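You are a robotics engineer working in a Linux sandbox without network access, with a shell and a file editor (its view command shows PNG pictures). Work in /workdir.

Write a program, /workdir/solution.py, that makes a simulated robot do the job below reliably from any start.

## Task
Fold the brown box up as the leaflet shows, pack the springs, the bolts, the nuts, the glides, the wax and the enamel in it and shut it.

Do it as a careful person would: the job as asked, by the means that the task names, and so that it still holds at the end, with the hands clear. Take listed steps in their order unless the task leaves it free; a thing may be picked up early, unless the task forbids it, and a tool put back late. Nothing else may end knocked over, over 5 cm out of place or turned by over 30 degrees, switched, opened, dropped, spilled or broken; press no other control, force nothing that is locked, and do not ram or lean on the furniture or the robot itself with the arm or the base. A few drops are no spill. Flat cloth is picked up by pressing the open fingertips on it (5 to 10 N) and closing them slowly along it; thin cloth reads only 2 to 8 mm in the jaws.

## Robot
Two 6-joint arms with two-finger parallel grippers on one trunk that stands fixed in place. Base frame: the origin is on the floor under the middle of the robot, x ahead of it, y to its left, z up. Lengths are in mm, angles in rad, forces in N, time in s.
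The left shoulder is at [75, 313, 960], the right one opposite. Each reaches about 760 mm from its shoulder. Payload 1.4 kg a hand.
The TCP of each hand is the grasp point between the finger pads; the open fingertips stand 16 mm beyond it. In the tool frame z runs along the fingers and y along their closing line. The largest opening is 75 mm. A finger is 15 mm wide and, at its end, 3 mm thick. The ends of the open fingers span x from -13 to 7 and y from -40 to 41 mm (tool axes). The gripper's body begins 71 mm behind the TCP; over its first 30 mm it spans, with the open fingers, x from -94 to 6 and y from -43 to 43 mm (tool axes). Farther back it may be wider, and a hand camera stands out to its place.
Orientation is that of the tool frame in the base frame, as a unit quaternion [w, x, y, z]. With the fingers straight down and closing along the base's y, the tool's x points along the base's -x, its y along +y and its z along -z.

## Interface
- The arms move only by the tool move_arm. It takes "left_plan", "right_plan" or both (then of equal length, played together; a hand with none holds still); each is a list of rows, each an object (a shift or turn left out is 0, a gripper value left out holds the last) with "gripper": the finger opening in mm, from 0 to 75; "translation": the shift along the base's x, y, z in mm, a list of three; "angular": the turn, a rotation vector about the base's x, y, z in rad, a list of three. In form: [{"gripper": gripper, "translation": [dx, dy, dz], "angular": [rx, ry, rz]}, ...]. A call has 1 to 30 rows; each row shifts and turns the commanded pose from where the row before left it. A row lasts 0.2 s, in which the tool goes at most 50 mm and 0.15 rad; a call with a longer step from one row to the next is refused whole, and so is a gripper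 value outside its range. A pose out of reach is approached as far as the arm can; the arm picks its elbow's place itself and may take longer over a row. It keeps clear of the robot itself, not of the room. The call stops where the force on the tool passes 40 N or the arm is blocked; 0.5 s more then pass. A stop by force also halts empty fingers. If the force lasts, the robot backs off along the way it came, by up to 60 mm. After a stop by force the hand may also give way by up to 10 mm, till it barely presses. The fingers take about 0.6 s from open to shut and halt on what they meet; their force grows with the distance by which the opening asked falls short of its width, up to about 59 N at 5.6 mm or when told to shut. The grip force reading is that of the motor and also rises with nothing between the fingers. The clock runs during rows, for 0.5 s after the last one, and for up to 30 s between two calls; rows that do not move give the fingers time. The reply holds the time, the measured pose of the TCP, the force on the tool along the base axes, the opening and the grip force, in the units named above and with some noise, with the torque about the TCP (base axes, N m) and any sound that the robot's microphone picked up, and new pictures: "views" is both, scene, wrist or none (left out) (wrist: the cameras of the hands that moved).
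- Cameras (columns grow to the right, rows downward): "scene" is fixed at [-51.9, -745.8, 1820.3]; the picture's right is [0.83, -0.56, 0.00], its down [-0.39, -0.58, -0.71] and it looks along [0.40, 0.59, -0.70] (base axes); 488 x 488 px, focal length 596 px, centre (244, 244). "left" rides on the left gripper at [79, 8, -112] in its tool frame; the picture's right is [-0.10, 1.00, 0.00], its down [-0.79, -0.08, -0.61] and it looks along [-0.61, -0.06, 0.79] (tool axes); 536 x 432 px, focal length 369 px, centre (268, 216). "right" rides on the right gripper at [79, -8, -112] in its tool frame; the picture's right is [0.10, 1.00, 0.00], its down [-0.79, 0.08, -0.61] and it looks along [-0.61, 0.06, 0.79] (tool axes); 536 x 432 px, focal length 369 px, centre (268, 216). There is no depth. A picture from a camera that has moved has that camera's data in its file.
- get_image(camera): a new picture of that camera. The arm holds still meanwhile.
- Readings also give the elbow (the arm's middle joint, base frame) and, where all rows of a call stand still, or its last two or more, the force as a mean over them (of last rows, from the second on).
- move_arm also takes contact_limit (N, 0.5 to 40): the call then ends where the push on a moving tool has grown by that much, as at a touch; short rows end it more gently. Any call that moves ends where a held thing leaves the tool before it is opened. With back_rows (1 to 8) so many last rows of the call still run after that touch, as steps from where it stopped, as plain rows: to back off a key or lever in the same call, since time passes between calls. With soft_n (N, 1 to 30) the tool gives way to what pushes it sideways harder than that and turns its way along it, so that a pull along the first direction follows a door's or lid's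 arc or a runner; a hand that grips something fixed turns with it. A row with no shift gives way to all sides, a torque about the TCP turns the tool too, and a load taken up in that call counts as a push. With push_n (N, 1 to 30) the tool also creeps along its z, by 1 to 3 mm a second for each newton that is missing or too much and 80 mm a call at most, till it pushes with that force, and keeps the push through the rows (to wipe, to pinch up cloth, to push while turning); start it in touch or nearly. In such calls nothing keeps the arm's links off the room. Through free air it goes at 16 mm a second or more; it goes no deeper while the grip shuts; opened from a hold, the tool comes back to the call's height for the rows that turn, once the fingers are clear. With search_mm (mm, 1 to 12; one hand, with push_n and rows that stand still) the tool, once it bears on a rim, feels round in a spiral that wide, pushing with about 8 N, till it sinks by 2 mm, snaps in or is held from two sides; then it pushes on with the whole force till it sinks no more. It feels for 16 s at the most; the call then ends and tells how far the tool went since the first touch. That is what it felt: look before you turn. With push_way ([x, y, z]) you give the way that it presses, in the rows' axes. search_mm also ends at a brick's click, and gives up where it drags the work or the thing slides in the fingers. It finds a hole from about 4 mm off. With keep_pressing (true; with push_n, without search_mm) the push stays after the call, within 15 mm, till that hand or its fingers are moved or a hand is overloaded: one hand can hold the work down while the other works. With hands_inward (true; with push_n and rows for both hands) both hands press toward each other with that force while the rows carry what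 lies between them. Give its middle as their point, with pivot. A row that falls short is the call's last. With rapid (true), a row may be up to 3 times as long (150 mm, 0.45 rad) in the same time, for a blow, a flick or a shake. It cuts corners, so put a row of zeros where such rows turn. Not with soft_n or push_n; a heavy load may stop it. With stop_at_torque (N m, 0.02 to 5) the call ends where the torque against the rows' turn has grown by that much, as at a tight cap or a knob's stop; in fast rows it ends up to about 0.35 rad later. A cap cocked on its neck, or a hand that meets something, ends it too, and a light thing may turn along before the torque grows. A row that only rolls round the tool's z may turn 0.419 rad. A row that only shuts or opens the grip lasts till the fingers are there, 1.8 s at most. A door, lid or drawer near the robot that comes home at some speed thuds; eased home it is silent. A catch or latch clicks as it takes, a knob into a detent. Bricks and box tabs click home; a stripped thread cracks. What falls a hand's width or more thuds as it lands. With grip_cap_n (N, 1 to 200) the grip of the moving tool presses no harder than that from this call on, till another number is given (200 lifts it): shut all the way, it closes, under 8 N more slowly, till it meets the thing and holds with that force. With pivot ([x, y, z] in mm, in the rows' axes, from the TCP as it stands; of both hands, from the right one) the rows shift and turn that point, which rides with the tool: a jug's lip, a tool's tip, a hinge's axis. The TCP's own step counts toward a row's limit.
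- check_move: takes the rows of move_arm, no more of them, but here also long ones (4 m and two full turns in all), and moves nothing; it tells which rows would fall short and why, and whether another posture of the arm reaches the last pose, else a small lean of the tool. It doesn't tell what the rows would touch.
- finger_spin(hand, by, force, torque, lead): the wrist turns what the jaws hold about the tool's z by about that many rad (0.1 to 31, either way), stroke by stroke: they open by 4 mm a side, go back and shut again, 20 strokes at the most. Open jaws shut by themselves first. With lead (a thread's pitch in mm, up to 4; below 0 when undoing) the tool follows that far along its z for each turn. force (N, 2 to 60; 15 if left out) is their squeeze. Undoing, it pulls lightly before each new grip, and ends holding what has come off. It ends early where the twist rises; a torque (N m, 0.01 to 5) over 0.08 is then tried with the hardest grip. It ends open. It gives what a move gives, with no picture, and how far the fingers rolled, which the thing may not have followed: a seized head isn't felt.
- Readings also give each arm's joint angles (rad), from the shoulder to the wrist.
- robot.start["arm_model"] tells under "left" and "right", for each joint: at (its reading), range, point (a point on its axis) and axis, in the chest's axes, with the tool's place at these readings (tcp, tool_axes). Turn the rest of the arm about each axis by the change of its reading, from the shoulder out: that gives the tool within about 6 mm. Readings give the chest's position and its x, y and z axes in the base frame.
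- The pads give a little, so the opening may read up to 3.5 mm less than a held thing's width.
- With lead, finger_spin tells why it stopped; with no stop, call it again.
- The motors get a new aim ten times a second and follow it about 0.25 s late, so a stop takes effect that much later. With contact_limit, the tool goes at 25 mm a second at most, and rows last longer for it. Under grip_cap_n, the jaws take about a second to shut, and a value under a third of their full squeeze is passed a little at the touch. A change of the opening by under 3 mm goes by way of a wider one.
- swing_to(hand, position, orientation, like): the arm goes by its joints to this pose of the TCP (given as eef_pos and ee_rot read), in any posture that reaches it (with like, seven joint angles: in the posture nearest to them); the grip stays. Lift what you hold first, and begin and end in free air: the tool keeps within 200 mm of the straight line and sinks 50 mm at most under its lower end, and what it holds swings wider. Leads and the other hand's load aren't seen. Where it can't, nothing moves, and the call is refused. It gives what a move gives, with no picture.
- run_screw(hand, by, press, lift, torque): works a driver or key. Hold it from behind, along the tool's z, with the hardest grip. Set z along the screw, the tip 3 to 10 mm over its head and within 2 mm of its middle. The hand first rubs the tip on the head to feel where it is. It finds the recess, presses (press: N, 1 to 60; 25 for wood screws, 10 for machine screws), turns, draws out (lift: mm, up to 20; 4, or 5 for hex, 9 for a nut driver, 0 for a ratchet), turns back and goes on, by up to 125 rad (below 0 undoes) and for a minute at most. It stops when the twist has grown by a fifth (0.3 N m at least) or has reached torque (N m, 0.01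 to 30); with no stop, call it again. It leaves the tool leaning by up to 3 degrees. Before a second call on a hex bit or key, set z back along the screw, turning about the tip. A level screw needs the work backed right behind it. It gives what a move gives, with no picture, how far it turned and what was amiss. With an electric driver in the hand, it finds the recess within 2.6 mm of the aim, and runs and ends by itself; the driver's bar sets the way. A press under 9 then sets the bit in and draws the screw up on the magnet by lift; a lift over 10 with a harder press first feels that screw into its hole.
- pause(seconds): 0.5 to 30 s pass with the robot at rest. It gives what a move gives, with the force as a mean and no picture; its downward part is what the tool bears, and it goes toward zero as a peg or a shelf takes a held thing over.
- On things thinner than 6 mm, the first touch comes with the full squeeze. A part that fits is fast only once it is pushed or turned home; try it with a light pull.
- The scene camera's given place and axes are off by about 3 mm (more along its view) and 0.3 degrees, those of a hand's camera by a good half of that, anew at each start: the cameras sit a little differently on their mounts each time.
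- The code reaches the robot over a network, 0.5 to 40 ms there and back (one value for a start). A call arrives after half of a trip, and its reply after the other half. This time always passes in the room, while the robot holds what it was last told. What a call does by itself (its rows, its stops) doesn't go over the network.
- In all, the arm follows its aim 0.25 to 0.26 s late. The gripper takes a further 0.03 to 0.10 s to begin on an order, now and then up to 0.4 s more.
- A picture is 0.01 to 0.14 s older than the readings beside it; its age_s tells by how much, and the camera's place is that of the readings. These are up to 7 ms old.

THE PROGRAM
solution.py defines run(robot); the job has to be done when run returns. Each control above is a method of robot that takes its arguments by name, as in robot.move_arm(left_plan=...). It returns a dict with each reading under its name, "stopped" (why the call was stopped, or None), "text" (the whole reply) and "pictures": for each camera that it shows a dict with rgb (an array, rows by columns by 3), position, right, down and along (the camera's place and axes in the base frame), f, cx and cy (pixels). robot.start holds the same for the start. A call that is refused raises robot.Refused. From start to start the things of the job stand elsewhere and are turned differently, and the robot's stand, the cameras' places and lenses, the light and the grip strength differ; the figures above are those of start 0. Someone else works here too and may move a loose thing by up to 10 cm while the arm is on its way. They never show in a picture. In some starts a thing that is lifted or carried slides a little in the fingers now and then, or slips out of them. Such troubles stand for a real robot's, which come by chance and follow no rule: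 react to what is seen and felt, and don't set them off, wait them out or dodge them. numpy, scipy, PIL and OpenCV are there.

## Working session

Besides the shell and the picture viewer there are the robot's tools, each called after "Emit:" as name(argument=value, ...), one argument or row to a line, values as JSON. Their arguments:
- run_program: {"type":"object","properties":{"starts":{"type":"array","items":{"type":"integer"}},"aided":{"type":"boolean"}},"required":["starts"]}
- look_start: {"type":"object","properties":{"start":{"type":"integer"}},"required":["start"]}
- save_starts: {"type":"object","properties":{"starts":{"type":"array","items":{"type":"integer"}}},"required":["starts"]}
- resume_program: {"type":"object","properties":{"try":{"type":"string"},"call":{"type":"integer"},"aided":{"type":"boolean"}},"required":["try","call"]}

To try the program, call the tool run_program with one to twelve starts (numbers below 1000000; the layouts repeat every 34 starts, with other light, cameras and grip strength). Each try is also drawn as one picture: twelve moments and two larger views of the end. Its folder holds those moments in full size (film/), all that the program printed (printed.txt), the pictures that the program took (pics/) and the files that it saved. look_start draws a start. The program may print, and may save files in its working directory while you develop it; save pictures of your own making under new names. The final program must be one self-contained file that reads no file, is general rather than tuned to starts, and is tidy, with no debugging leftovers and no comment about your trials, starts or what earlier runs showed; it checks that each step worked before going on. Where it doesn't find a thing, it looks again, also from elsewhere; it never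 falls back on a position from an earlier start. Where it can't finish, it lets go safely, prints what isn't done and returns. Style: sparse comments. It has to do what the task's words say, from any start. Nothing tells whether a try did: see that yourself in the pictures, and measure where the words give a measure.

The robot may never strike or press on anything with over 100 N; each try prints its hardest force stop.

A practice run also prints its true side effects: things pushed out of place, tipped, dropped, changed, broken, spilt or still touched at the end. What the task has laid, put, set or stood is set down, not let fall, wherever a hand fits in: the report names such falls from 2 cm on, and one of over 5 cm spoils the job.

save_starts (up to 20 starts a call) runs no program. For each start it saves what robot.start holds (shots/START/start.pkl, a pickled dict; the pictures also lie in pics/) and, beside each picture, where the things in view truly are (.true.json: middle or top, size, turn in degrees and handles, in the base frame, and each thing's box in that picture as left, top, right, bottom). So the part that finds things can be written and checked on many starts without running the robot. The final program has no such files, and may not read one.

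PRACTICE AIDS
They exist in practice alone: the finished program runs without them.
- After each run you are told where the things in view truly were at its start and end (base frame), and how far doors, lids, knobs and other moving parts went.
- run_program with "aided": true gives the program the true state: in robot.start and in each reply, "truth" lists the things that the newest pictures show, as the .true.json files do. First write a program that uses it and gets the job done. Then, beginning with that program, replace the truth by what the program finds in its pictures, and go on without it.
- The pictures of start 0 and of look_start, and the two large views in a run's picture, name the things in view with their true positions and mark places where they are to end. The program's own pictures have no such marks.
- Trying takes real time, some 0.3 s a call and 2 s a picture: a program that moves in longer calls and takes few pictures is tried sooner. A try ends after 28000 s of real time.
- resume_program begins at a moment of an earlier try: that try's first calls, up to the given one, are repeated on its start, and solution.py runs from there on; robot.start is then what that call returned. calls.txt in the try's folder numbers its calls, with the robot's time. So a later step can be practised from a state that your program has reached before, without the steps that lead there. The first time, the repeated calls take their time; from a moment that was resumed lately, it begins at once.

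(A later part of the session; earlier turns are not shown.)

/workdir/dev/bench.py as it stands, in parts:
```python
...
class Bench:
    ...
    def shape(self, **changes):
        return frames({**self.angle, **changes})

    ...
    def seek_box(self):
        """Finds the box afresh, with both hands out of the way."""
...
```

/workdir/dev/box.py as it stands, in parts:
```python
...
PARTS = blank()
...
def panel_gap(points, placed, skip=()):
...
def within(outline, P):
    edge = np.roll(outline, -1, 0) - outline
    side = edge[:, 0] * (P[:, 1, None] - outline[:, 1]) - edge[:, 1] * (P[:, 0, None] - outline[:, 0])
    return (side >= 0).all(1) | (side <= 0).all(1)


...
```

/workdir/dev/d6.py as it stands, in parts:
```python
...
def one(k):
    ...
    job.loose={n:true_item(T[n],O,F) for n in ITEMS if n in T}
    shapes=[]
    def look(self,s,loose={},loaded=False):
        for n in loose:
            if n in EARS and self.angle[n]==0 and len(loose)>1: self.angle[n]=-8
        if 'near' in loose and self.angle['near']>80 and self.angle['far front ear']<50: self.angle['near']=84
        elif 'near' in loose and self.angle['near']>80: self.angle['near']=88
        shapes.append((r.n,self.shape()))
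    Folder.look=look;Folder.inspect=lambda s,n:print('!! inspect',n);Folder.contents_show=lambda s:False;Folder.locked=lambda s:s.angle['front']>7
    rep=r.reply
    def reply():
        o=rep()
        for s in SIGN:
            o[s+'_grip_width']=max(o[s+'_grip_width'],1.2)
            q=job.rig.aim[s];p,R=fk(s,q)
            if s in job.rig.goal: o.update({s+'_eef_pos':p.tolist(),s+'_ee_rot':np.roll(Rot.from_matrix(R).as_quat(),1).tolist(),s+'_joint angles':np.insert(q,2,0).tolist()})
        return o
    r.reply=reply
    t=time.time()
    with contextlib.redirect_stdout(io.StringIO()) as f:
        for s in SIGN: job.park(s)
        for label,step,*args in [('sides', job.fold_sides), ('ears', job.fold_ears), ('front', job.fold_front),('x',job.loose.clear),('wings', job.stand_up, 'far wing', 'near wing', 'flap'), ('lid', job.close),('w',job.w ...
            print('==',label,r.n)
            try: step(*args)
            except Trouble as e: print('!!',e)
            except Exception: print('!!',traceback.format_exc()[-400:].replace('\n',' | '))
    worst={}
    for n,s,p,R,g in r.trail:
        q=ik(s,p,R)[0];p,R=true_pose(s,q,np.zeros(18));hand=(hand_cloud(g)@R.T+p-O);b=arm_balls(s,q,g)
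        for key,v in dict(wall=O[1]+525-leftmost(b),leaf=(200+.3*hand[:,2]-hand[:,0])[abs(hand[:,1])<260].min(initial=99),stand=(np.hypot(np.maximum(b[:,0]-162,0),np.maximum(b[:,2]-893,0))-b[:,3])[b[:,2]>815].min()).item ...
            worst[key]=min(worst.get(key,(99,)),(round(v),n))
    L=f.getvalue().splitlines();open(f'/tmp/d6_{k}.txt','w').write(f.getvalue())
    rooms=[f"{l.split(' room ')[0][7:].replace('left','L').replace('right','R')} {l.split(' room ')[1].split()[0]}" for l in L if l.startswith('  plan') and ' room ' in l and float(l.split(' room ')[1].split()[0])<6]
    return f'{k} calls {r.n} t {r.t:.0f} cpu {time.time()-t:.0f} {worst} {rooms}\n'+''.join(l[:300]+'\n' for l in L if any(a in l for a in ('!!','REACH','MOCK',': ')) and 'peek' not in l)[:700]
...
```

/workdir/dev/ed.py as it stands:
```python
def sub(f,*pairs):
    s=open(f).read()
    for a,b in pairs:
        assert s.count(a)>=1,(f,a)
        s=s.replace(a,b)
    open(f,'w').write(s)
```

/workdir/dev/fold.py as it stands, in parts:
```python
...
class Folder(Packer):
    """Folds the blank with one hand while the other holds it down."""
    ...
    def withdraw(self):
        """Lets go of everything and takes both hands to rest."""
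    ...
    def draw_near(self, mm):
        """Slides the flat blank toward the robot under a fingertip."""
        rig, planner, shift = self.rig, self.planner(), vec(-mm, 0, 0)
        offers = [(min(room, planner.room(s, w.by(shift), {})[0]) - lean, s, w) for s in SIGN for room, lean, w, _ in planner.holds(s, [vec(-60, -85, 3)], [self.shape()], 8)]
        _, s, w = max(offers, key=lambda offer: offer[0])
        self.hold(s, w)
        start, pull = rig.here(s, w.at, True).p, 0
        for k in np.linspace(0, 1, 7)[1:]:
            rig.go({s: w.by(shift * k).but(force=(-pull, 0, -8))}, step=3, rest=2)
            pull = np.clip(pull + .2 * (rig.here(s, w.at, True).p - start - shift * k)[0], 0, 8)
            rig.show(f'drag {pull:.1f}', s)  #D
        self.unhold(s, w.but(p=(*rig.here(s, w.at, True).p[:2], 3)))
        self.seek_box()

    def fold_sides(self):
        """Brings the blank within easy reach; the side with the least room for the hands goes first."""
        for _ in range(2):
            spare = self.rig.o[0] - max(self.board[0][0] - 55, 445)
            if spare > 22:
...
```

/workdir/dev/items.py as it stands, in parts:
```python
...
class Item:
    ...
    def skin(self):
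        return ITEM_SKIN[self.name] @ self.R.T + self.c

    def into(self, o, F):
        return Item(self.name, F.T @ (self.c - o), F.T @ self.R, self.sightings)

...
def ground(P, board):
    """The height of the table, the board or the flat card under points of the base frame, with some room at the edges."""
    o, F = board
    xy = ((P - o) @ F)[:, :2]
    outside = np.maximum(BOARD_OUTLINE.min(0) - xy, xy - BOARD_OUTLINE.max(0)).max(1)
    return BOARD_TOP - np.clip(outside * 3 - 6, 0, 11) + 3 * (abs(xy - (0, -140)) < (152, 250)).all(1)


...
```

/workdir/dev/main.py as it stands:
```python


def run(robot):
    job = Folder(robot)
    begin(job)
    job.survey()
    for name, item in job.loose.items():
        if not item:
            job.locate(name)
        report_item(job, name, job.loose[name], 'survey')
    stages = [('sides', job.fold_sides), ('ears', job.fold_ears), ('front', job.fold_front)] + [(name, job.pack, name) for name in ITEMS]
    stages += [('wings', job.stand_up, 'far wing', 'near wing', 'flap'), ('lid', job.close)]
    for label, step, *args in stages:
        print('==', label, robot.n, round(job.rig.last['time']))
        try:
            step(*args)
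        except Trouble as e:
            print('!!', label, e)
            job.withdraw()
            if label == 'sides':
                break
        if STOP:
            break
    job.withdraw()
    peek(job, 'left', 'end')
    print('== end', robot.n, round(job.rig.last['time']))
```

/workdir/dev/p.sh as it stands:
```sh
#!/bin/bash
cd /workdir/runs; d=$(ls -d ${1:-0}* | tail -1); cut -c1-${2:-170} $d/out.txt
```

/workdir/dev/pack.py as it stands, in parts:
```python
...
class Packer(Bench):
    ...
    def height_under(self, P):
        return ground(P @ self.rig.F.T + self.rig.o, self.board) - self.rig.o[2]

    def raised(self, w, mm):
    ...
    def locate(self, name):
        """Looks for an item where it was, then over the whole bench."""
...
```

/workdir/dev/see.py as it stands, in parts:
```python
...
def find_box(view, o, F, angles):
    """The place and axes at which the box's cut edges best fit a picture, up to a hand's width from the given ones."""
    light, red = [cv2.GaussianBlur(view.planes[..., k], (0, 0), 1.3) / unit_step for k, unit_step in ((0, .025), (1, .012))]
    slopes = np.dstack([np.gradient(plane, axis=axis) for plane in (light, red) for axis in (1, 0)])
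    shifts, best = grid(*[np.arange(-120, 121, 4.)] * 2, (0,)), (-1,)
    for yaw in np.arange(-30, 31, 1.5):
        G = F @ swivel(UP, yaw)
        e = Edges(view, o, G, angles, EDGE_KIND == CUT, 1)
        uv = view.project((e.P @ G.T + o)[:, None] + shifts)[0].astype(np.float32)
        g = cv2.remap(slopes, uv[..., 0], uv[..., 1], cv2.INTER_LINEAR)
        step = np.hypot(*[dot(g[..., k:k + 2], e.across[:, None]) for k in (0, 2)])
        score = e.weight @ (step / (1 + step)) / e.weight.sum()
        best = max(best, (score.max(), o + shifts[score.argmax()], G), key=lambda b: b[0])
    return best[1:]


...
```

```bash
cd /workdir/dev; cat b.sh; ./p.sh 054 200 | grep -v '  cal'
```

```text
#!/bin/bash
cd /workdir/dev; python3 mkstate.py "$@"; ./build.sh kin.py state.py rig3.py box.py see.py items.py eyes.py plan.py bench.py pack.py fold.py debug.py main.py harness.py
  blank [508.5  42.8 751. ] 0.42594759420726785 156.18488849667372 [ 6.3 -5.2 -2.6]
  blank [508.6  42.5 751. ] 0.4321883231946065 198.23808094366444 [ 5.6 -3.5 -1.9]
   fit springs 0 2 [646.4 330.1 758.5] tilt 1 misfit 0.19
   fit bolts 0 2 [362.4 261.6 760.3] tilt 0 misfit 0.35
   fit nuts 0 2 [489.7 386.9 759.9] tilt 1 misfit 0.25
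   fit glides 0 3 [ 617.5 -462.3  760.1] tilt 0 misfit 0.17
   fit wax 0 3 [ 473.2 -375.6  759.8] tilt 1 misfit 0.07
   fit enamel 0 1 [ 325.7 -283.6  755.1] tilt 22 misfit 0.08
23 survey springs true [138. 288.   8.] err [ 2.  -1.4 -0.5] yaw 0 tilt 1/0
23 survey bolts true [-145.  220.   10.] err [ 0.5  0.2 -0.7] yaw 0 tilt 0/0
23 survey nuts true [-18. 348.   9.] err [ 1.7 -3.5 -0.1] yaw 1 tilt 1/0
23 survey glides true [ 109. -504.   10.] err [-3.9 -1.7 -0.9] yaw -0 tilt 0/0
23 survey wax true [ -35. -418.    9.] err [-3.5  0.2 -0.2] yaw 0 tilt 1/0
23 survey enamel true [-181. -326.    4.] err [-4.3  1.3  0.1] yaw -0 tilt 22/25
== sides 23 113
27 drag 2.1 r at [-55.6 -80.6   8. ] err [13.6  4.4  5. ] [ 0.6 -2.4 -0.2] push [ -0.9   0.9 -11.2]
28 drag 4.9 r at [-60.5 -82.7   5. ] err [17.9  2.3  2. ] [ 0.3 -4.  -0.8] push [-4.4  0.4 -8.8]
29 drag 5.6 r at [-80.7 -79.3   5.1] err [6.8 5.7 2.1] [ 0.8 -1.6 -0.3] push [-5.8 -0.6 -8.1]
30 drag 4.3 r at [-100.   -80.6    5. ] err [-3.3  4.4  2. ] [0.5 0.4 0.1] push [-5.1 -0.7 -8. ]
31 drag 4.2 r at [-102.9  -79.4    6.6] err [2.9 5.6 3.6] [ 0.7 -0.5  0.2] push [-4.3 -0.2 -9. ]
32 drag 4.9 r at [-108.2  -78.7    6.2] err [6.8 6.3 3.2] [ 0.9 -1.3 -0.1] push [-4.6 -0.3 -8.4]
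  seek [-40.   0.   0.] -2.567811676805394
37 look 250 0.85 moved [-42.   0.] err [0.7 0. ] -0.1 tilt 0 {} OFF {} NEW {}
Traceback (most recent call last):
  File "solution.py", line 2279, in run
    _run(_Logged(robot))
    ~~~~^^^^^^^^^^^^^^^^
  File "solution.py", line 2217, in run
    step(*args)
    ~~~~^^^^^^^
  File "solution.py", line 2117, in fold_sides
    if STOP: return  #D
       ^^^^
NameError: name 'STOP' is not defined
```

View /workdir/runs/054_start9/film.png

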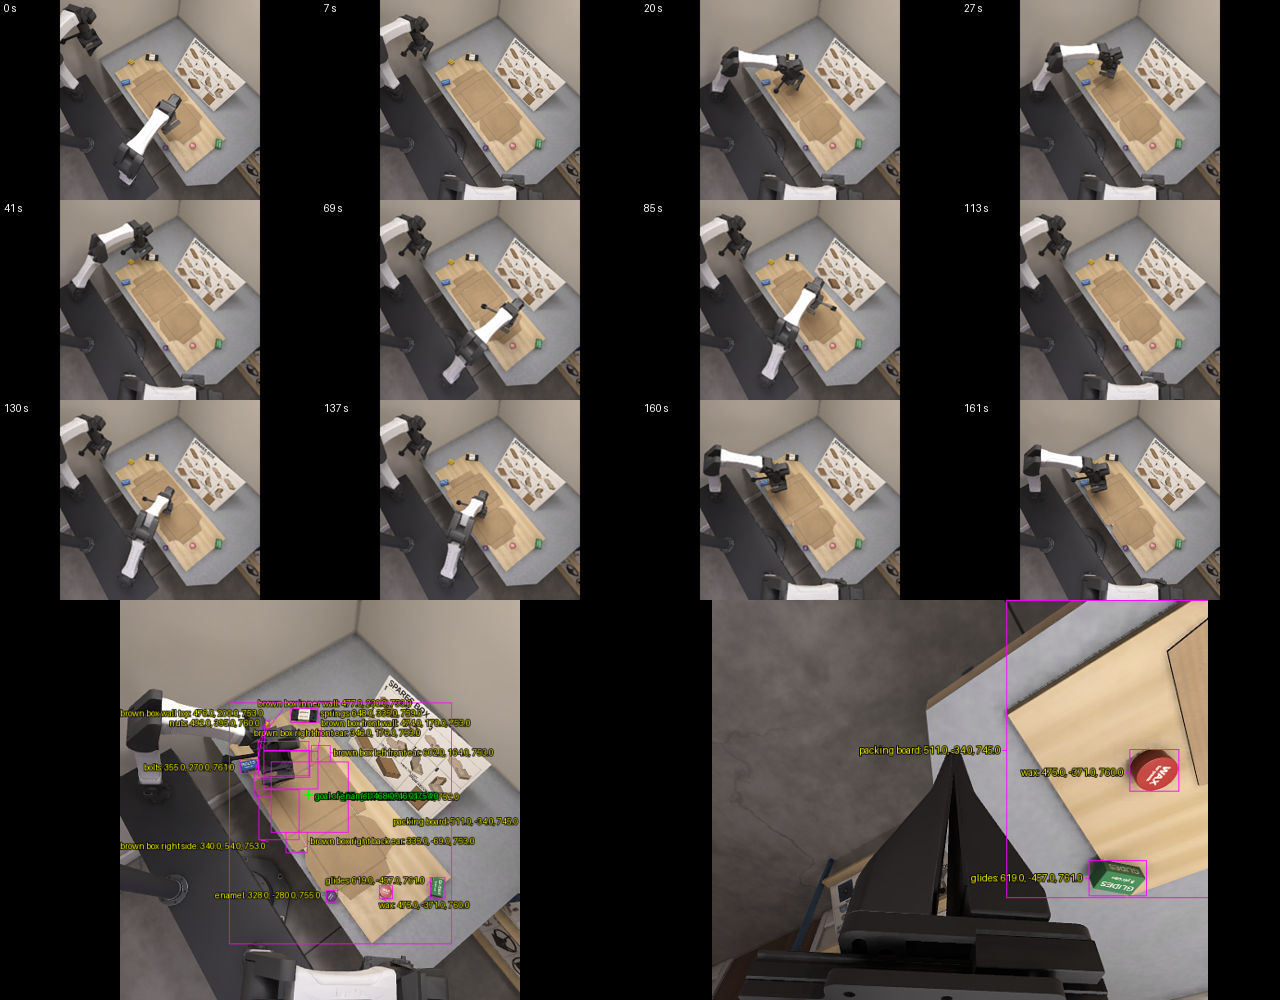

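```bash
cd /workdir/dev; export OMP_NUM_THREADS=1 OPENBLAS_NUM_THREADS=1
python3 - <<'E'
from ed import sub
sub('fold.py',("""        self.seek_box()

""","""        self.seek_box()
        for name, item in self.loose.items():
            if panel_gap(item.into(rig.o, rig.F).skin(), self.shape()) < 8:
                self.locate(name)

"""),("        if STOP: return  #D\n",""))
sub('pack.py',("""        return ground(P @ self.rig.F.T + self.rig.o, self.board) - self.rig.o[2]
""","""        return np.where(within(PARTS['near wing'][3], P), 3, ground(P @ self.rig.F.T + self.rig.o, self.board) - self.rig.o[2])
"""))
sub('see.py',("np.arange(-30, 31, 1.5)","np.arange(-24, 25, 1.5)"),("np.arange(-120, 121, 4.)","np.arange(-120, 121, 5.)"))
sub('main.py',("""        if STOP:
            break
""","""        except Exception:
            import traceback
            print('!! crash', label, traceback.format_exc())
            job.withdraw()
"""))
sub('d6.py',("Folder.look=look;","Folder.look=look;Folder.look_at=lambda *a:None;Folder.seek_box=lambda s:setattr(s.rig,'o',s.rig.o-(min(s.rig.o[0]-445,48),0,0));Folder.locate=lambda s,n:None;"))
E
./b.sh; timeout 570 python3 d6.py 9 18 3 0; cat d5.py | head -20
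```

```text
9 calls 361 t 1055 cpu 116 {'wall': (38, 0), 'leaf': (75, 48), 'stand': (39, 122)} []
18 calls 357 t 1061 cpu 108 {'wall': (88, 0), 'leaf': (74, 45), 'stand': (40, 121)} []
3 calls 359 t 1039 cpu 118 {'wall': (47, 39), 'leaf': (75, 45), 'stand': (32, 119)} []
0 calls 362 t 1056 cpu 121 {'wall': (81, 0), 'leaf': (70, 45), 'stand': (40, 121)} []

exec(open('mock.py').read());exec(open('truthitems.py').read())
import io,contextlib
def one(k):
    global find_item
    S,T,O,F=shot(k);r=Mock(S);job=Packer(r);job.board=job.rig.o,job.rig.F=O,F;job.angle=dict(FOLDED);job.rig.wall=O[1]+525
    W={n:true_item(T[n],O,F) if n in T else Item(n,vec(O[0],O[1]-450,761),np.eye(3)) for n in ITEMS};job.loose=dict(W);job.rig.cal={s:np.zeros(18) for s in SIGN}
    rep=r.reply;H={}
    def reply():
        o=rep();o['pictures']=S['pictures'];job.rig.last=o
        for s in SIGN:
            w=job.rig.here(s);p,R=F@w.tcp()+O,F@w.R
            if s in H:
                n,h=H[s];W[n]=h.out_of(p,R)
                if r.grip[s]>0: W[n]=W[n].toppled();del H[s]
            if r.grip[s]==0 and s not in H:
                for n,it in W.items():
                    h=it.into(p,R)
                    if np.linalg.norm(h.c-PAD)<16 and abs(h.c[1])<8: H[s]=n,h
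            if s in H: o[s+'_grip_width']=np.ptp(H[s][1].skin()[:,1]) if abs(H[s][1].R[1]).max()>.999 or is_round(H[s][0]) else 2*H[s][1].half[abs(H[s][1].R[1]).argmax()]
        return o
```

Emit:
run_program(
  starts=[1,7,8,9,11,17,6,2,19,14,3,18],
  aided=true,
)

```text
start 1: the program ran to its end; ended at 1923 s after 728 calls; force stops 0; side effects: none; picture: runs/055_start1/film.png
truly, at the start (base frame, mm): brown box middle [410.0, 52.0, 752.0], turned -180.0 degrees; springs middle [481.0, 409.0, 758.0], turned 53.0 degrees; brown box inside top [410.0, 50.0, 754.0], turned -180.0 degrees; bolts middle [496.0, 303.0, 761.0], turned -168.0 degrees; nuts middle [306.0, 376.0, 760.0], turned -105.0 degrees; glides middle [439.0, -501.0, 750.0], turned 39.0 degrees; wax middle [327.0, -497.0, 749.0], turned 58.0 degrees; enamel middle [229.0, -350.0, 756.0], turned 42.0 degrees; brown box right side middle [282.0, 52.0, 752.0], turned to 0.0 degrees (shut 90.0, open 0.0); brown box right front ear middle [282.0, 174.0, 752.0], turned to -0.0 degrees (shut 90.0, open 0.0); brown box right back ear middle [282.0, -71.0, 752.0], turned to 0.0 degrees (shut 90.0, open 0.0); brown box front wall middle [410.0, 175.0, 752.0], turned to -0.0 degrees (shut 90.0, open 0.0); brown box lid flap middle [410.0, -303.0, 752.0], turned to 0.0 degrees (shut 90.0, open 0.0); brown box wall top middle [410.0, 205.0, 752.0], turned to 0.0 degrees (shut 90.0, open 0.0); brown box inner wall middle [410.0, 234.0, 752.0], turned to 0.0 degrees (shut 90.0, open 0.0); packing board middle [410.0, -30.0, 745.0], turned -90.0 degrees
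truly, at the end (base frame, mm): brown box wall top middle [422.0, 162.0, 805.0], turned to 92.7 degrees (shut 90.0, open 0.0); brown box front wall middle [422.0, 165.0, 779.0], turned to 89.5 degrees (shut 90.0, open 0.0); brown box inner wall middle [422.0, 158.0, 779.0], turned to 86.5 degrees (shut 90.0, open 0.0); brown box lid flap middle [423.0, 154.0, 777.0], turned to 85.5 degrees (shut 90.0, open 0.0); brown box right side middle [323.0, 66.0, 779.0], turned to 89.6 degrees (shut 90.0, open 0.0); brown box right lid wing middle [329.0, 62.0, 781.0], turned to 93.2 degrees (shut 90.0, open 0.0); brown box lid middle [425.0, 61.0, 802.0], turned to 94.3 degrees (shut 90.0, open 0.0)
truly, parts that move: brown box right side turns from 90 (shut) to 0 (open) degrees: 0 at the start, 0 to 146.8 on the way, 89.6 at the end; brown box right front ear turns from 90 (shut) to 0 (open) degrees: -0 at the start, -27.9 to 147.2 on the way, 90.1 at the end; brown box right back ear turns from 90 (shut) to 0 (open) degrees: 0 at the start, -27.9 to 145.1 on the way, 89.5 at the end; brown box front wall turns from 90 (shut) to 0 (open) degrees: -0 at the start, -0 to 90.6 on the way, 89.5 at the end; brown box lid flap turns from 90 (shut) to 0 (open) degrees: 0 at the start, 0 to 131.8 on the way, 85.5 at the end; brown box wall top turns from 90 (shut) to 0 (open) degrees: 0 at the start, 0 to 97.7 on the way, 92.7 at the end; brown box inner wall turns from 90 (shut) to 0 (open) degrees: 0 at the start, 0 to 110.1 on the way, 86.5 at the end; brown box right lid wing turns from 90 (shut) to 0 (open) degrees: 0 at the start, 0 to 162.9 on the way, 93.2 at the end

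start 7: the program ran to its end; ended at 339 s after 99 calls; force stops 0; side effects: none; picture: runs/055_start7/film.png
truly, at the start (base frame, mm): brown box middle [360.0, 38.0, 752.0], turned -180.0 degrees; springs middle [524.0, 380.0, 759.0], turned -98.0 degrees; brown box inside top [360.0, 36.0, 754.0], turned -180.0 degrees; bolts middle [369.0, 407.0, 756.0], turned 153.0 degrees; nuts middle [183.0, 248.0, 759.0], turned -155.0 degrees; glides middle [287.0, -369.0, 761.0], turned -173.0 degrees; wax middle [242.0, -497.0, 749.0], turned -29.0 degrees; enamel middle [356.0, -434.0, 760.0], turned -13.0 degrees; brown box back wall middle [360.0, -86.0, 752.0], turned to -0.0 degrees (shut 90.0, open 0.0); brown box lid middle [361.0, -204.0, 752.0], turned to 0.0 degrees (shut 90.0, open 0.0); brown box right back ear middle [232.0, -86.0, 752.0], turned to 0.0 degrees (shut 90.0, open 0.0); brown box right lid wing middle [243.0, -208.0, 752.0], turned to 0.0 degrees (shut 90.0, open 0.0); packing board middle [360.0, -44.0, 745.0], turned -90.0 degrees; brown box lid flap middle [362.0, -317.0, 752.0], turned to 0.0 degrees (shut 90.0, open 0.0); brown box left lid wing middle [479.0, -206.0, 752.0], turned to 0.0 degrees (shut 90.0, open 0.0); brown box right side middle [231.0, 37.0, 752.0], turned to 0.0 degrees (shut 90.0, open 0.0)
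truly, at the end (base frame, mm): brown box middle [362.0, 39.0, 752.0], turned -180.0 degrees; springs middle [524.0, 380.0, 759.0], turned -98.0 degrees; brown box inside top [362.0, 37.0, 754.0], turned -180.0 degrees; bolts middle [369.0, 407.0, 756.0], turned 153.0 degrees; nuts middle [183.0, 248.0, 759.0], turned -155.0 degrees; glides middle [287.0, -369.0, 761.0], turned -173.0 degrees; wax middle [242.0, -497.0, 749.0], turned -29.0 degrees; enamel middle [356.0, -434.0, 760.0], turned -13.0 degrees; brown box right side middle [259.0, 38.0, 779.0], turned to 87.2 degrees (shut 90.0, open 0.0); brown box left back ear middle [489.0, -83.0, 759.0], turned to 0.1 degrees (shut 90.0, open 0.0); packing board middle [360.0, -44.0, 745.0], turned -90.0 degrees; brown box back wall middle [362.0, -85.0, 753.0], turned to 0.0 degrees (shut 90.0, open 0.0); brown box left side middle [489.0, 39.0, 759.0], turned to 14.4 degrees (shut 90.0, open 0.0); brown box right front ear middle [252.0, 160.0, 779.0], turned to -12.9 degrees (shut 90.0, open 0.0); brown box right back ear middle [253.0, -84.0, 779.0], turned to -12.9 degrees (shut 90.0, open 0.0); brown box front wall middle [361.0, 162.0, 753.0], turned to 0.0 degrees (shut 90.0, open 0.0)
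truly, parts that move: brown box back wall turns from 90 (shut) to 0 (open) degrees: -0 at the start, -0 to 0.1 on the way, 0 at the end; brown box lid turns from 90 (shut) to 0 (open) degrees: 0 at the start, -0.1 to 0 on the way, -0.1 at the end; brown box right back ear turns from 90 (shut) to 0 (open) degrees: 0 at the start, -27.9 to 0 on the way, -12.9 at the end; brown box right lid wing turns from 90 (shut) to 0 (open) degrees: 0 at the start, 0 to 0 on the way, 0 at the end; brown box lid flap turns from 90 (shut) to 0 (open) degrees: 0 at the start, 0 to 0 on the way, 0 at the end; brown box left lid wing turns from 90 (shut) to 0 (open) degrees: 0 at the start, 0 to 0 on the way, 0 at the end; brown box right side turns from 90 (shut) to 0 (open) degrees: 0 at the start, 0 to 147 on the way, 87.2 at the end; brown box inner wall turns from 90 (shut) to 0 (open) degrees: 0 at the start, 0 to 0 on the way, -0 at the end
.guard([{s: g[min(k, len(g) - 1)] for s, g in goals.items()} for k in range(count)])
    ~~~~~~~~~~^^^^^^^^^^^^^^^^^^^^^^^^^^^^^^^^^^^^^^^^^^^^^^^^^^^^^^^^^^^^^^^^^^^^^^^^^^^^^^
  File "solution.py", line 223, in guard
    raise Trouble('the arms would meet')
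<run_path>.Trouble: the arms would meet

!! sides the arms would meet

start 8: the program ran to its end; ended at 1939 s after 723 calls; force stops 0; side effects: none; picture: runs/055_start8/film.png
truly, at the start (base frame, mm): brown box middle [410.0, 14.0, 752.0], turned 180.0 degrees; springs middle [476.0, 323.0, 759.0], turned 179.0 degrees; brown box inside top [410.0, 12.0, 754.0], turned 180.0 degrees; bolts middle [270.0, 245.0, 761.0], turned -9.0 degrees; nuts middle [544.0, 385.0, 749.0], turned 78.0 degrees; wax middle [273.0, -351.0, 760.0], turned 66.0 degrees; enamel middle [422.0, -506.0, 757.0], turned 163.0 degrees; brown box right back ear middle [281.0, -108.0, 752.0], turned to 0.0 degrees (shut 90.0, open 0.0); brown box right lid wing middle [291.0, -231.0, 752.0], turned to 0.0 degrees (shut 90.0, open 0.0); brown box right side middle [282.0, 14.0, 752.0], turned to 0.0 degrees (shut 90.0, open 0.0); brown box back wall middle [409.0, -110.0, 752.0], turned to -0.0 degrees (shut 90.0, open 0.0); packing board middle [410.0, -68.0, 745.0], turned -90.0 degrees; brown box lid middle [409.0, -228.0, 752.0], turned to 0.0 degrees (shut 90.0, open 0.0); brown box right front ear middle [283.0, 137.0, 752.0], turned to -0.0 degrees (shut 90.0, open 0.0); brown box inner wall middle [411.0, 196.0, 752.0], turned to 0.0 degrees (shut 90.0, open 0.0); brown box lid flap middle [408.0, -341.0, 752.0], turned to 0.0 degrees (shut 90.0, open 0.0)
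truly, at the end (base frame, mm): brown box wall top middle [413.0, 98.0, 805.0], turned to 93.9 degrees (shut 90.0, open 0.0); brown box front wall middle [413.0, 101.0, 779.0], turned to 89.5 degrees (shut 90.0, open 0.0); brown box inner wall middle [413.0, 94.0, 779.0], turned to 85.3 degrees (shut 90.0, open 0.0); brown box lid flap middle [413.0, 90.0, 777.0], turned to 85.5 degrees (shut 90.0, open 0.0); brown box right back ear middle [345.0, -90.0, 779.0], turned to 89.5 degrees (shut 90.0, open 0.0); brown box right side middle [314.0, 3.0, 779.0], turned to 89.8 degrees (shut 90.0, open 0.0); brown box back wall middle [417.0, -93.0, 779.0], turned to 87.8 degrees (shut 90.0, open 0.0); brown box right lid wing middle [319.0, -2.0, 781.0], turned to 91.7 degrees (shut 90.0, open 0.0); brown box lid middle [415.0, -2.0, 802.0], turned to 94.3 degrees (shut 90.0, open 0.0)
truly, parts that move: brown box right back ear turns from 90 (shut) to 0 (open) degrees: 0 at the start, -60.3 to 147.2 on the way, 89.5 at the end; brown box right lid wing turns from 90 (shut) to 0 (open) degrees: 0 at the start, 0 to 155.7 on the way, 91.7 at the end; brown box right side turns from 90 (shut) to 0 (open) degrees: 0 at the start, 0 to 155.4 on the way, 89.8 at the end; brown box back wall turns from 90 (shut) to 0 (open) degrees: -0 at the start, -0.1 to 90.5 on the way, 87.8 at the end; brown box lid turns from 90 (shut) to 0 (open) degrees: 0 at the start, -2 to 94.3 on the way, 94.3 at the end; brown box right front ear turns from 90 (shut) to 0 (open) degrees: -0 at the start, -60.4 to 149.2 on the way, 90.1 at the end; brown box inner wall turns from 90 (shut) to 0 (open) degrees: 0 at the start, 0 to 109.5 on the way, 85.3 at the end; brown box lid flap turns from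 90 (shut) to 0 (open) degrees: 0 at the start, 0 to 134.3 on the way, 85.5 at the end

start 9: the program ran to its end; ended at 2291 s after 837 calls; force stops 2, the hardest at 42 N; side effects: pk paint on the floor; wax was let fall 4 cm into its place; picture: runs/055_start9/film.png
truly, at the start (base frame, mm): brown box middle [510.0, 47.0, 752.0], turned -180.0 degrees; springs middle [648.0, 335.0, 759.0], turned -41.0 degrees; brown box inside top [510.0, 46.0, 754.0], turned -180.0 degrees; bolts middle [365.0, 267.0, 761.0], turned -21.0 degrees; nuts middle [492.0, 395.0, 760.0], turned 104.0 degrees; glides middle [619.0, -457.0, 761.0], turned -139.0 degrees; wax middle [475.0, -371.0, 760.0], turned -54.0 degrees; enamel middle [329.0, -279.0, 755.0], turned 14.0 degrees; brown box right lid wing middle [394.0, -198.0, 752.0], turned to 0.0 degrees (shut 90.0, open 0.0); brown box right back ear middle [383.0, -76.0, 752.0], turned to 0.0 degrees (shut 90.0, open 0.0); brown box lid middle [512.0, -194.0, 752.0], turned to 0.0 degrees (shut 90.0, open 0.0); brown box back wall middle [511.0, -76.0, 752.0], turned to -0.0 degrees (shut 90.0, open 0.0); brown box lid flap middle [513.0, -307.0, 752.0], turned to 0.0 degrees (shut 90.0, open 0.0); packing board middle [511.0, -34.0, 745.0], turned -90.0 degrees; brown box right side middle [382.0, 46.0, 752.0], turned to 0.0 degrees (shut 90.0, open 0.0); brown box left lid wing middle [630.0, -196.0, 752.0], turned to 0.0 degrees (shut 90.0, open 0.0)
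truly, at the end (base frame, mm): brown box middle [420.0, 125.0, 752.0], turned 157.0 degrees; springs middle [485.0, 126.0, 762.0], turned -95.0 degrees; brown box inside top [419.0, 124.0, 754.0], turned 157.0 degrees; bolts middle [353.0, 282.0, 761.0], turned -13.0 degrees; nuts middle [479.0, 89.0, 780.0], turned -122.0 degrees; glides middle [420.0, 47.0, 764.0], turned -93.0 degrees; wax middle [495.0, -7.0, 770.0], turned -100.0 degrees; brown box wall top middle [457.0, 211.0, 806.0], turned to 88.4 degrees (shut 90.0, open 0.0); brown box front wall middle [458.0, 214.0, 779.0], turned to 89.5 degrees (shut 90.0, open 0.0); brown box right side middle [327.0, 166.0, 779.0], turned to 91.4 degrees (shut 90.0, open 0.0); brown box inner wall middle [456.0, 208.0, 780.0], turned to 90.8 degrees (shut 90.0, open 0.0); brown box lid flap middle [279.0, -200.0, 753.0], turned to 0.1 degrees (shut 90.0, open 0.0); brown box right back ear middle [317.0, 67.0, 778.0], turned to 86.8 degrees (shut 90.0, open 0.0); brown box left lid wing middle [431.0, -146.0, 753.0], turned to -0.1 degrees (shut 90.0, open 0.0); brown box lid middle [324.0, -96.0, 753.0], turned to -0.1 degrees (shut 90.0, open 0.0); brown box left side middle [513.0, 85.0, 779.0], turned to 89.1 degrees (shut 90.0, open 0.0)
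truly, parts that move: brown box right lid wing turns from 90 (shut) to 0 (open) degrees: 0 at the start, 0 to 1.2 on the way, 1.1 at the end; brown box right back ear turns from 90 (shut) to 0 (open) degrees: 0 at the start, -30.9 to 146.8 on the way, 86.8 at the end; brown box lid turns from 90 (shut) to 0 (open) degrees: 0 at the start, -0.4 to 0.5 on the way, -0.1 at the end; brown box back wall turns from 90 (shut) to 0 (open) degrees: -0 at the start, -2.2 to 2.1 on the way, 0.1 at the end; brown box lid flap turns from 90 (shut) to 0 (open) degrees: 0 at the start, 0 to 0.1 on the way, 0.1 at the end; brown box right side turns from 90 (shut) to 0 (open) degrees: 0 at the start, 0 to 154 on the way, 91.4 at the end; brown box left lid wing turns from 90 (shut) to 0 (open) degrees: 0 at the start, -0.4 to 1.8 on the way, -0.1 at the end; brown box right front ear turns from 90 (shut) to 0 (open) degrees: -0 at the start, -53 to 153 on the way, 89.6 at the end
!! springs the springs did not go into the box !! bolts the bolts did not go into the box !! nuts the box is not to be made out !! wax the box is not to be made out !! enamel the enamel cannot be found !! wings the box is not to be made out !! lid the box is not to be made out

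start 11: the program ran to its end; ended at 1942 s after 707 calls; force stops 2, the hardest at 44 N; side effects: none; picture: runs/055_start11/film.png
truly, at the start (base frame, mm): brown box middle [360.0, 102.0, 752.0], turned -180.0 degrees; springs middle [495.0, 463.0, 757.0], turned 150.0 degrees; brown box inside top [360.0, 100.0, 754.0], turned -180.0 degrees; bolts middle [313.0, 468.0, 757.0], turned -30.0 degrees; nuts middle [407.0, 363.0, 760.0], turned -55.0 degrees; glides middle [519.0, -400.0, 761.0], turned -78.0 degrees; wax middle [251.0, -451.0, 749.0], turned -102.0 degrees; enamel middle [350.0, -397.0, 760.0], turned 17.0 degrees; brown box lid flap middle [360.0, -253.0, 752.0], turned to 0.0 degrees (shut 90.0, open 0.0); brown box inner wall middle [360.0, 284.0, 752.0], turned to 0.0 degrees (shut 90.0, open 0.0); brown box wall top middle [360.0, 255.0, 752.0], turned to 0.0 degrees (shut 90.0, open 0.0); brown box right front ear middle [232.0, 224.0, 752.0], turned to -0.0 degrees (shut 90.0, open 0.0); brown box front wall middle [360.0, 225.0, 752.0], turned to -0.0 degrees (shut 90.0, open 0.0); brown box right lid wing middle [242.0, -143.0, 752.0], turned to 0.0 degrees (shut 90.0, open 0.0); brown box lid middle [360.0, -139.0, 752.0], turned to 0.0 degrees (shut 90.0, open 0.0); brown box left front ear middle [488.0, 224.0, 752.0], turned to -0.0 degrees (shut 90.0, open 0.0)
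truly, at the end (base frame, mm): brown box wall top middle [368.0, 181.0, 805.0], turned to 94.0 degrees (shut 90.0, open 0.0); brown box front wall middle [367.0, 185.0, 779.0], turned to 89.4 degrees (shut 90.0, open 0.0); brown box inner wall middle [368.0, 177.0, 779.0], turned to 85.2 degrees (shut 90.0, open 0.0); brown box lid flap middle [368.0, 173.0, 777.0], turned to 85.6 degrees (shut 90.0, open 0.0); brown box left front ear middle [497.0, 197.0, 777.0], turned to -64.2 degrees (shut 90.0, open 0.0); brown box right side middle [268.0, 85.0, 779.0], turned to 90.4 degrees (shut 90.0, open 0.0); brown box right lid wing middle [274.0, 81.0, 781.0], turned to 94.6 degrees (shut 90.0, open 0.0); brown box lid middle [370.0, 81.0, 802.0], turned to 94.2 degrees (shut 90.0, open 0.0)
truly, parts that move: brown box lid flap turns from 90 (shut) to 0 (open) degrees: 0 at the start, 0 to 133.2 on the way, 85.6 at the end; brown box inner wall turns from 90 (shut) to 0 (open) degrees: 0 at the start, 0 to 108.2 on the way, 85.2 at the end; brown box wall top turns from 90 (shut) to 0 (open) degrees: 0 at the start, 0 to 98.4 on the way, 94 at the end; brown box right front ear turns from 90 (shut) to 0 (open) degrees: -0 at the start, -74.4 to 152.7 on the way, 90.9 at the end; brown box front wall turns from 90 (shut) to 0 (open) degrees: -0 at the start, -0 to 90.7 on the way, 89.4 at the end; brown box right lid wing turns from 90 (shut) to 0 (open) degrees: 0 at the start, 0 to 168.1 on the way, 94.6 at the end; brown box lid turns from 90 (shut) to 0 (open) degrees: 0 at the start, -2 to 94.3 on the way, 94.2 at the end; brown box left front ear turns from 90 (shut) to 0 (open) degrees: -0 at the start, -75.9 to -0 on the way, -64.2 at the end

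start 17: the program ran to its end; ended at 2227 s after 806 calls; force stops 0; side effects: none; picture: runs/055_start17/film.png
truly, at the start (base frame, mm): brown box middle [360.0, 152.0, 752.0], turned -180.0 degrees; springs middle [542.0, 449.0, 757.0], turned 46.0 degrees; brown box inside top [360.0, 150.0, 754.0], turned -180.0 degrees; bolts middle [335.0, 532.0, 755.0], turned -101.0 degrees; nuts middle [397.0, 519.0, 756.0], turned -64.0 degrees; glides middle [202.0, -244.0, 761.0], turned -145.0 degrees; wax middle [380.0, -296.0, 760.0], turned -117.0 degrees; enamel middle [410.0, -394.0, 749.0], turned -58.0 degrees; brown box front wall middle [360.0, 275.0, 752.0], turned to -0.0 degrees (shut 90.0, open 0.0); brown box right lid wing middle [242.0, -93.0, 752.0], turned to 0.0 degrees (shut 90.0, open 0.0); brown box wall top middle [360.0, 305.0, 752.0], turned to 0.0 degrees (shut 90.0, open 0.0); brown box inner wall middle [360.0, 334.0, 752.0], turned to 0.0 degrees (shut 90.0, open 0.0); brown box lid middle [360.0, -90.0, 752.0], turned to 0.0 degrees (shut 90.0, open 0.0); brown box right back ear middle [232.0, 29.0, 752.0], turned to 0.0 degrees (shut 90.0, open 0.0); brown box right front ear middle [232.0, 274.0, 752.0], turned to -0.0 degrees (shut 90.0, open 0.0); brown box back wall middle [360.0, 28.0, 752.0], turned to -0.0 degrees (shut 90.0, open 0.0)
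truly, at the end (base frame, mm): brown box middle [374.0, 209.0, 752.0], turned 180.0 degrees; springs middle [423.0, 242.0, 762.0], turned 78.0 degrees; brown box inside top [374.0, 207.0, 754.0], turned 180.0 degrees; bolts middle [322.0, 252.0, 764.0], turned -135.0 degrees; nuts middle [370.0, 244.0, 763.0], turned -42.0 degrees; glides middle [326.0, 186.0, 764.0], turned 135.0 degrees; wax middle [387.0, 178.0, 763.0], turned -5.0 degrees; enamel middle [341.0, 221.0, 763.0], turned -92.0 degrees; brown box wall top middle [374.0, 302.0, 806.0], turned to 89.1 degrees (shut 90.0, open 0.0); brown box front wall middle [374.0, 305.0, 779.0], turned to 89.5 degrees (shut 90.0, open 0.0); brown box inner wall middle [374.0, 298.0, 780.0], turned to 90.1 degrees (shut 90.0, open 0.0); brown box right side middle [273.0, 209.0, 779.0], turned to 90.1 degrees (shut 90.0, open 0.0); brown box left side middle [476.0, 209.0, 779.0], turned to 89.6 degrees (shut 90.0, open 0.0); brown box right back ear middle [302.0, 115.0, 779.0], turned to 89.5 degrees (shut 90.0, open 0.0); brown box lid flap middle [374.0, -131.0, 774.0], turned to 72.7 degrees (shut 90.0, open 0.0); brown box left back ear middle [446.0, 114.0, 779.0], turned to 87.1 degrees (shut 90.0, open 0.0)
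truly, parts that move: brown box front wall turns from 90 (shut) to 0 (open) degrees: -0 at the start, -0 to 90.6 on the way, 89.5 at the end; brown box right lid wing turns from 90 (shut) to 0 (open) degrees: 0 at the start, 0 to 155.2 on the way, 89.4 at the end; brown box wall top turns from 90 (shut) to 0 (open) degrees: 0 at the start, -1.3 to 97.8 on the way, 89.1 at the end; brown box inner wall turns from 90 (shut) to 0 (open) degrees: 0 at the start, -0.9 to 110.6 on the way, 90.1 at the end; brown box lid turns from 90 (shut) to 0 (open) degrees: 0 at the start, -0.3 to 9.3 on the way, -0 at the end; brown box right back ear turns from 90 (shut) to 0 (open) degrees: 0 at the start, -71.9 to 151 on the way, 89.5 at the end; brown box right front ear turns from 90 (shut) to 0 (open) degrees: -0 at the start, -72 to 150 on the way, 89.6 at the end; brown box back wall turns from 90 (shut) to 0 (open) degrees: -0 at the start, -0.1 to 0.3 on the way, 0 at the end
!! lid the lid does not stay shut

start 6: the program ran to its end; ended at 2433 s after 860 calls; force stops 0; side effects: none; picture: runs/055_start6/film.png
truly, at the start (base frame, mm): brown box middle [448.0, 172.0, 752.0], turned -179.0 degrees; springs middle [562.0, 515.0, 759.0], turned -126.0 degrees; brown box inside top [448.0, 170.0, 754.0], turned -179.0 degrees; bolts middle [284.0, 440.0, 761.0], turned -122.0 degrees; nuts middle [300.0, 512.0, 760.0], turned 1.0 degrees; glides middle [620.0, -197.0, 761.0], turned 15.0 degrees; wax middle [440.0, -243.0, 760.0], turned -169.0 degrees; enamel middle [328.0, -398.0, 749.0], turned 173.0 degrees; brown box right front ear middle [318.0, 292.0, 752.0], turned to -0.0 degrees (shut 90.0, open 0.0); brown box right side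 middle [320.0, 169.0, 752.0], turned to 0.0 degrees (shut 90.0, open 0.0); brown box front wall middle [446.0, 295.0, 752.0], turned to -0.0 degrees (shut 90.0, open 0.0); brown box wall top middle [445.0, 325.0, 752.0], turned to -0.0 degrees (shut 90.0, open 0.0); brown box inner wall middle [445.0, 354.0, 752.0], turned to 0.0 degrees (shut 90.0, open 0.0); brown box right back ear middle [323.0, 47.0, 752.0], turned to 0.0 degrees (shut 90.0, open 0.0); packing board middle [450.0, 90.0, 745.0], turned -89.0 degrees; brown box back wall middle [451.0, 49.0, 752.0], turned to -0.0 degrees (shut 90.0, open 0.0)
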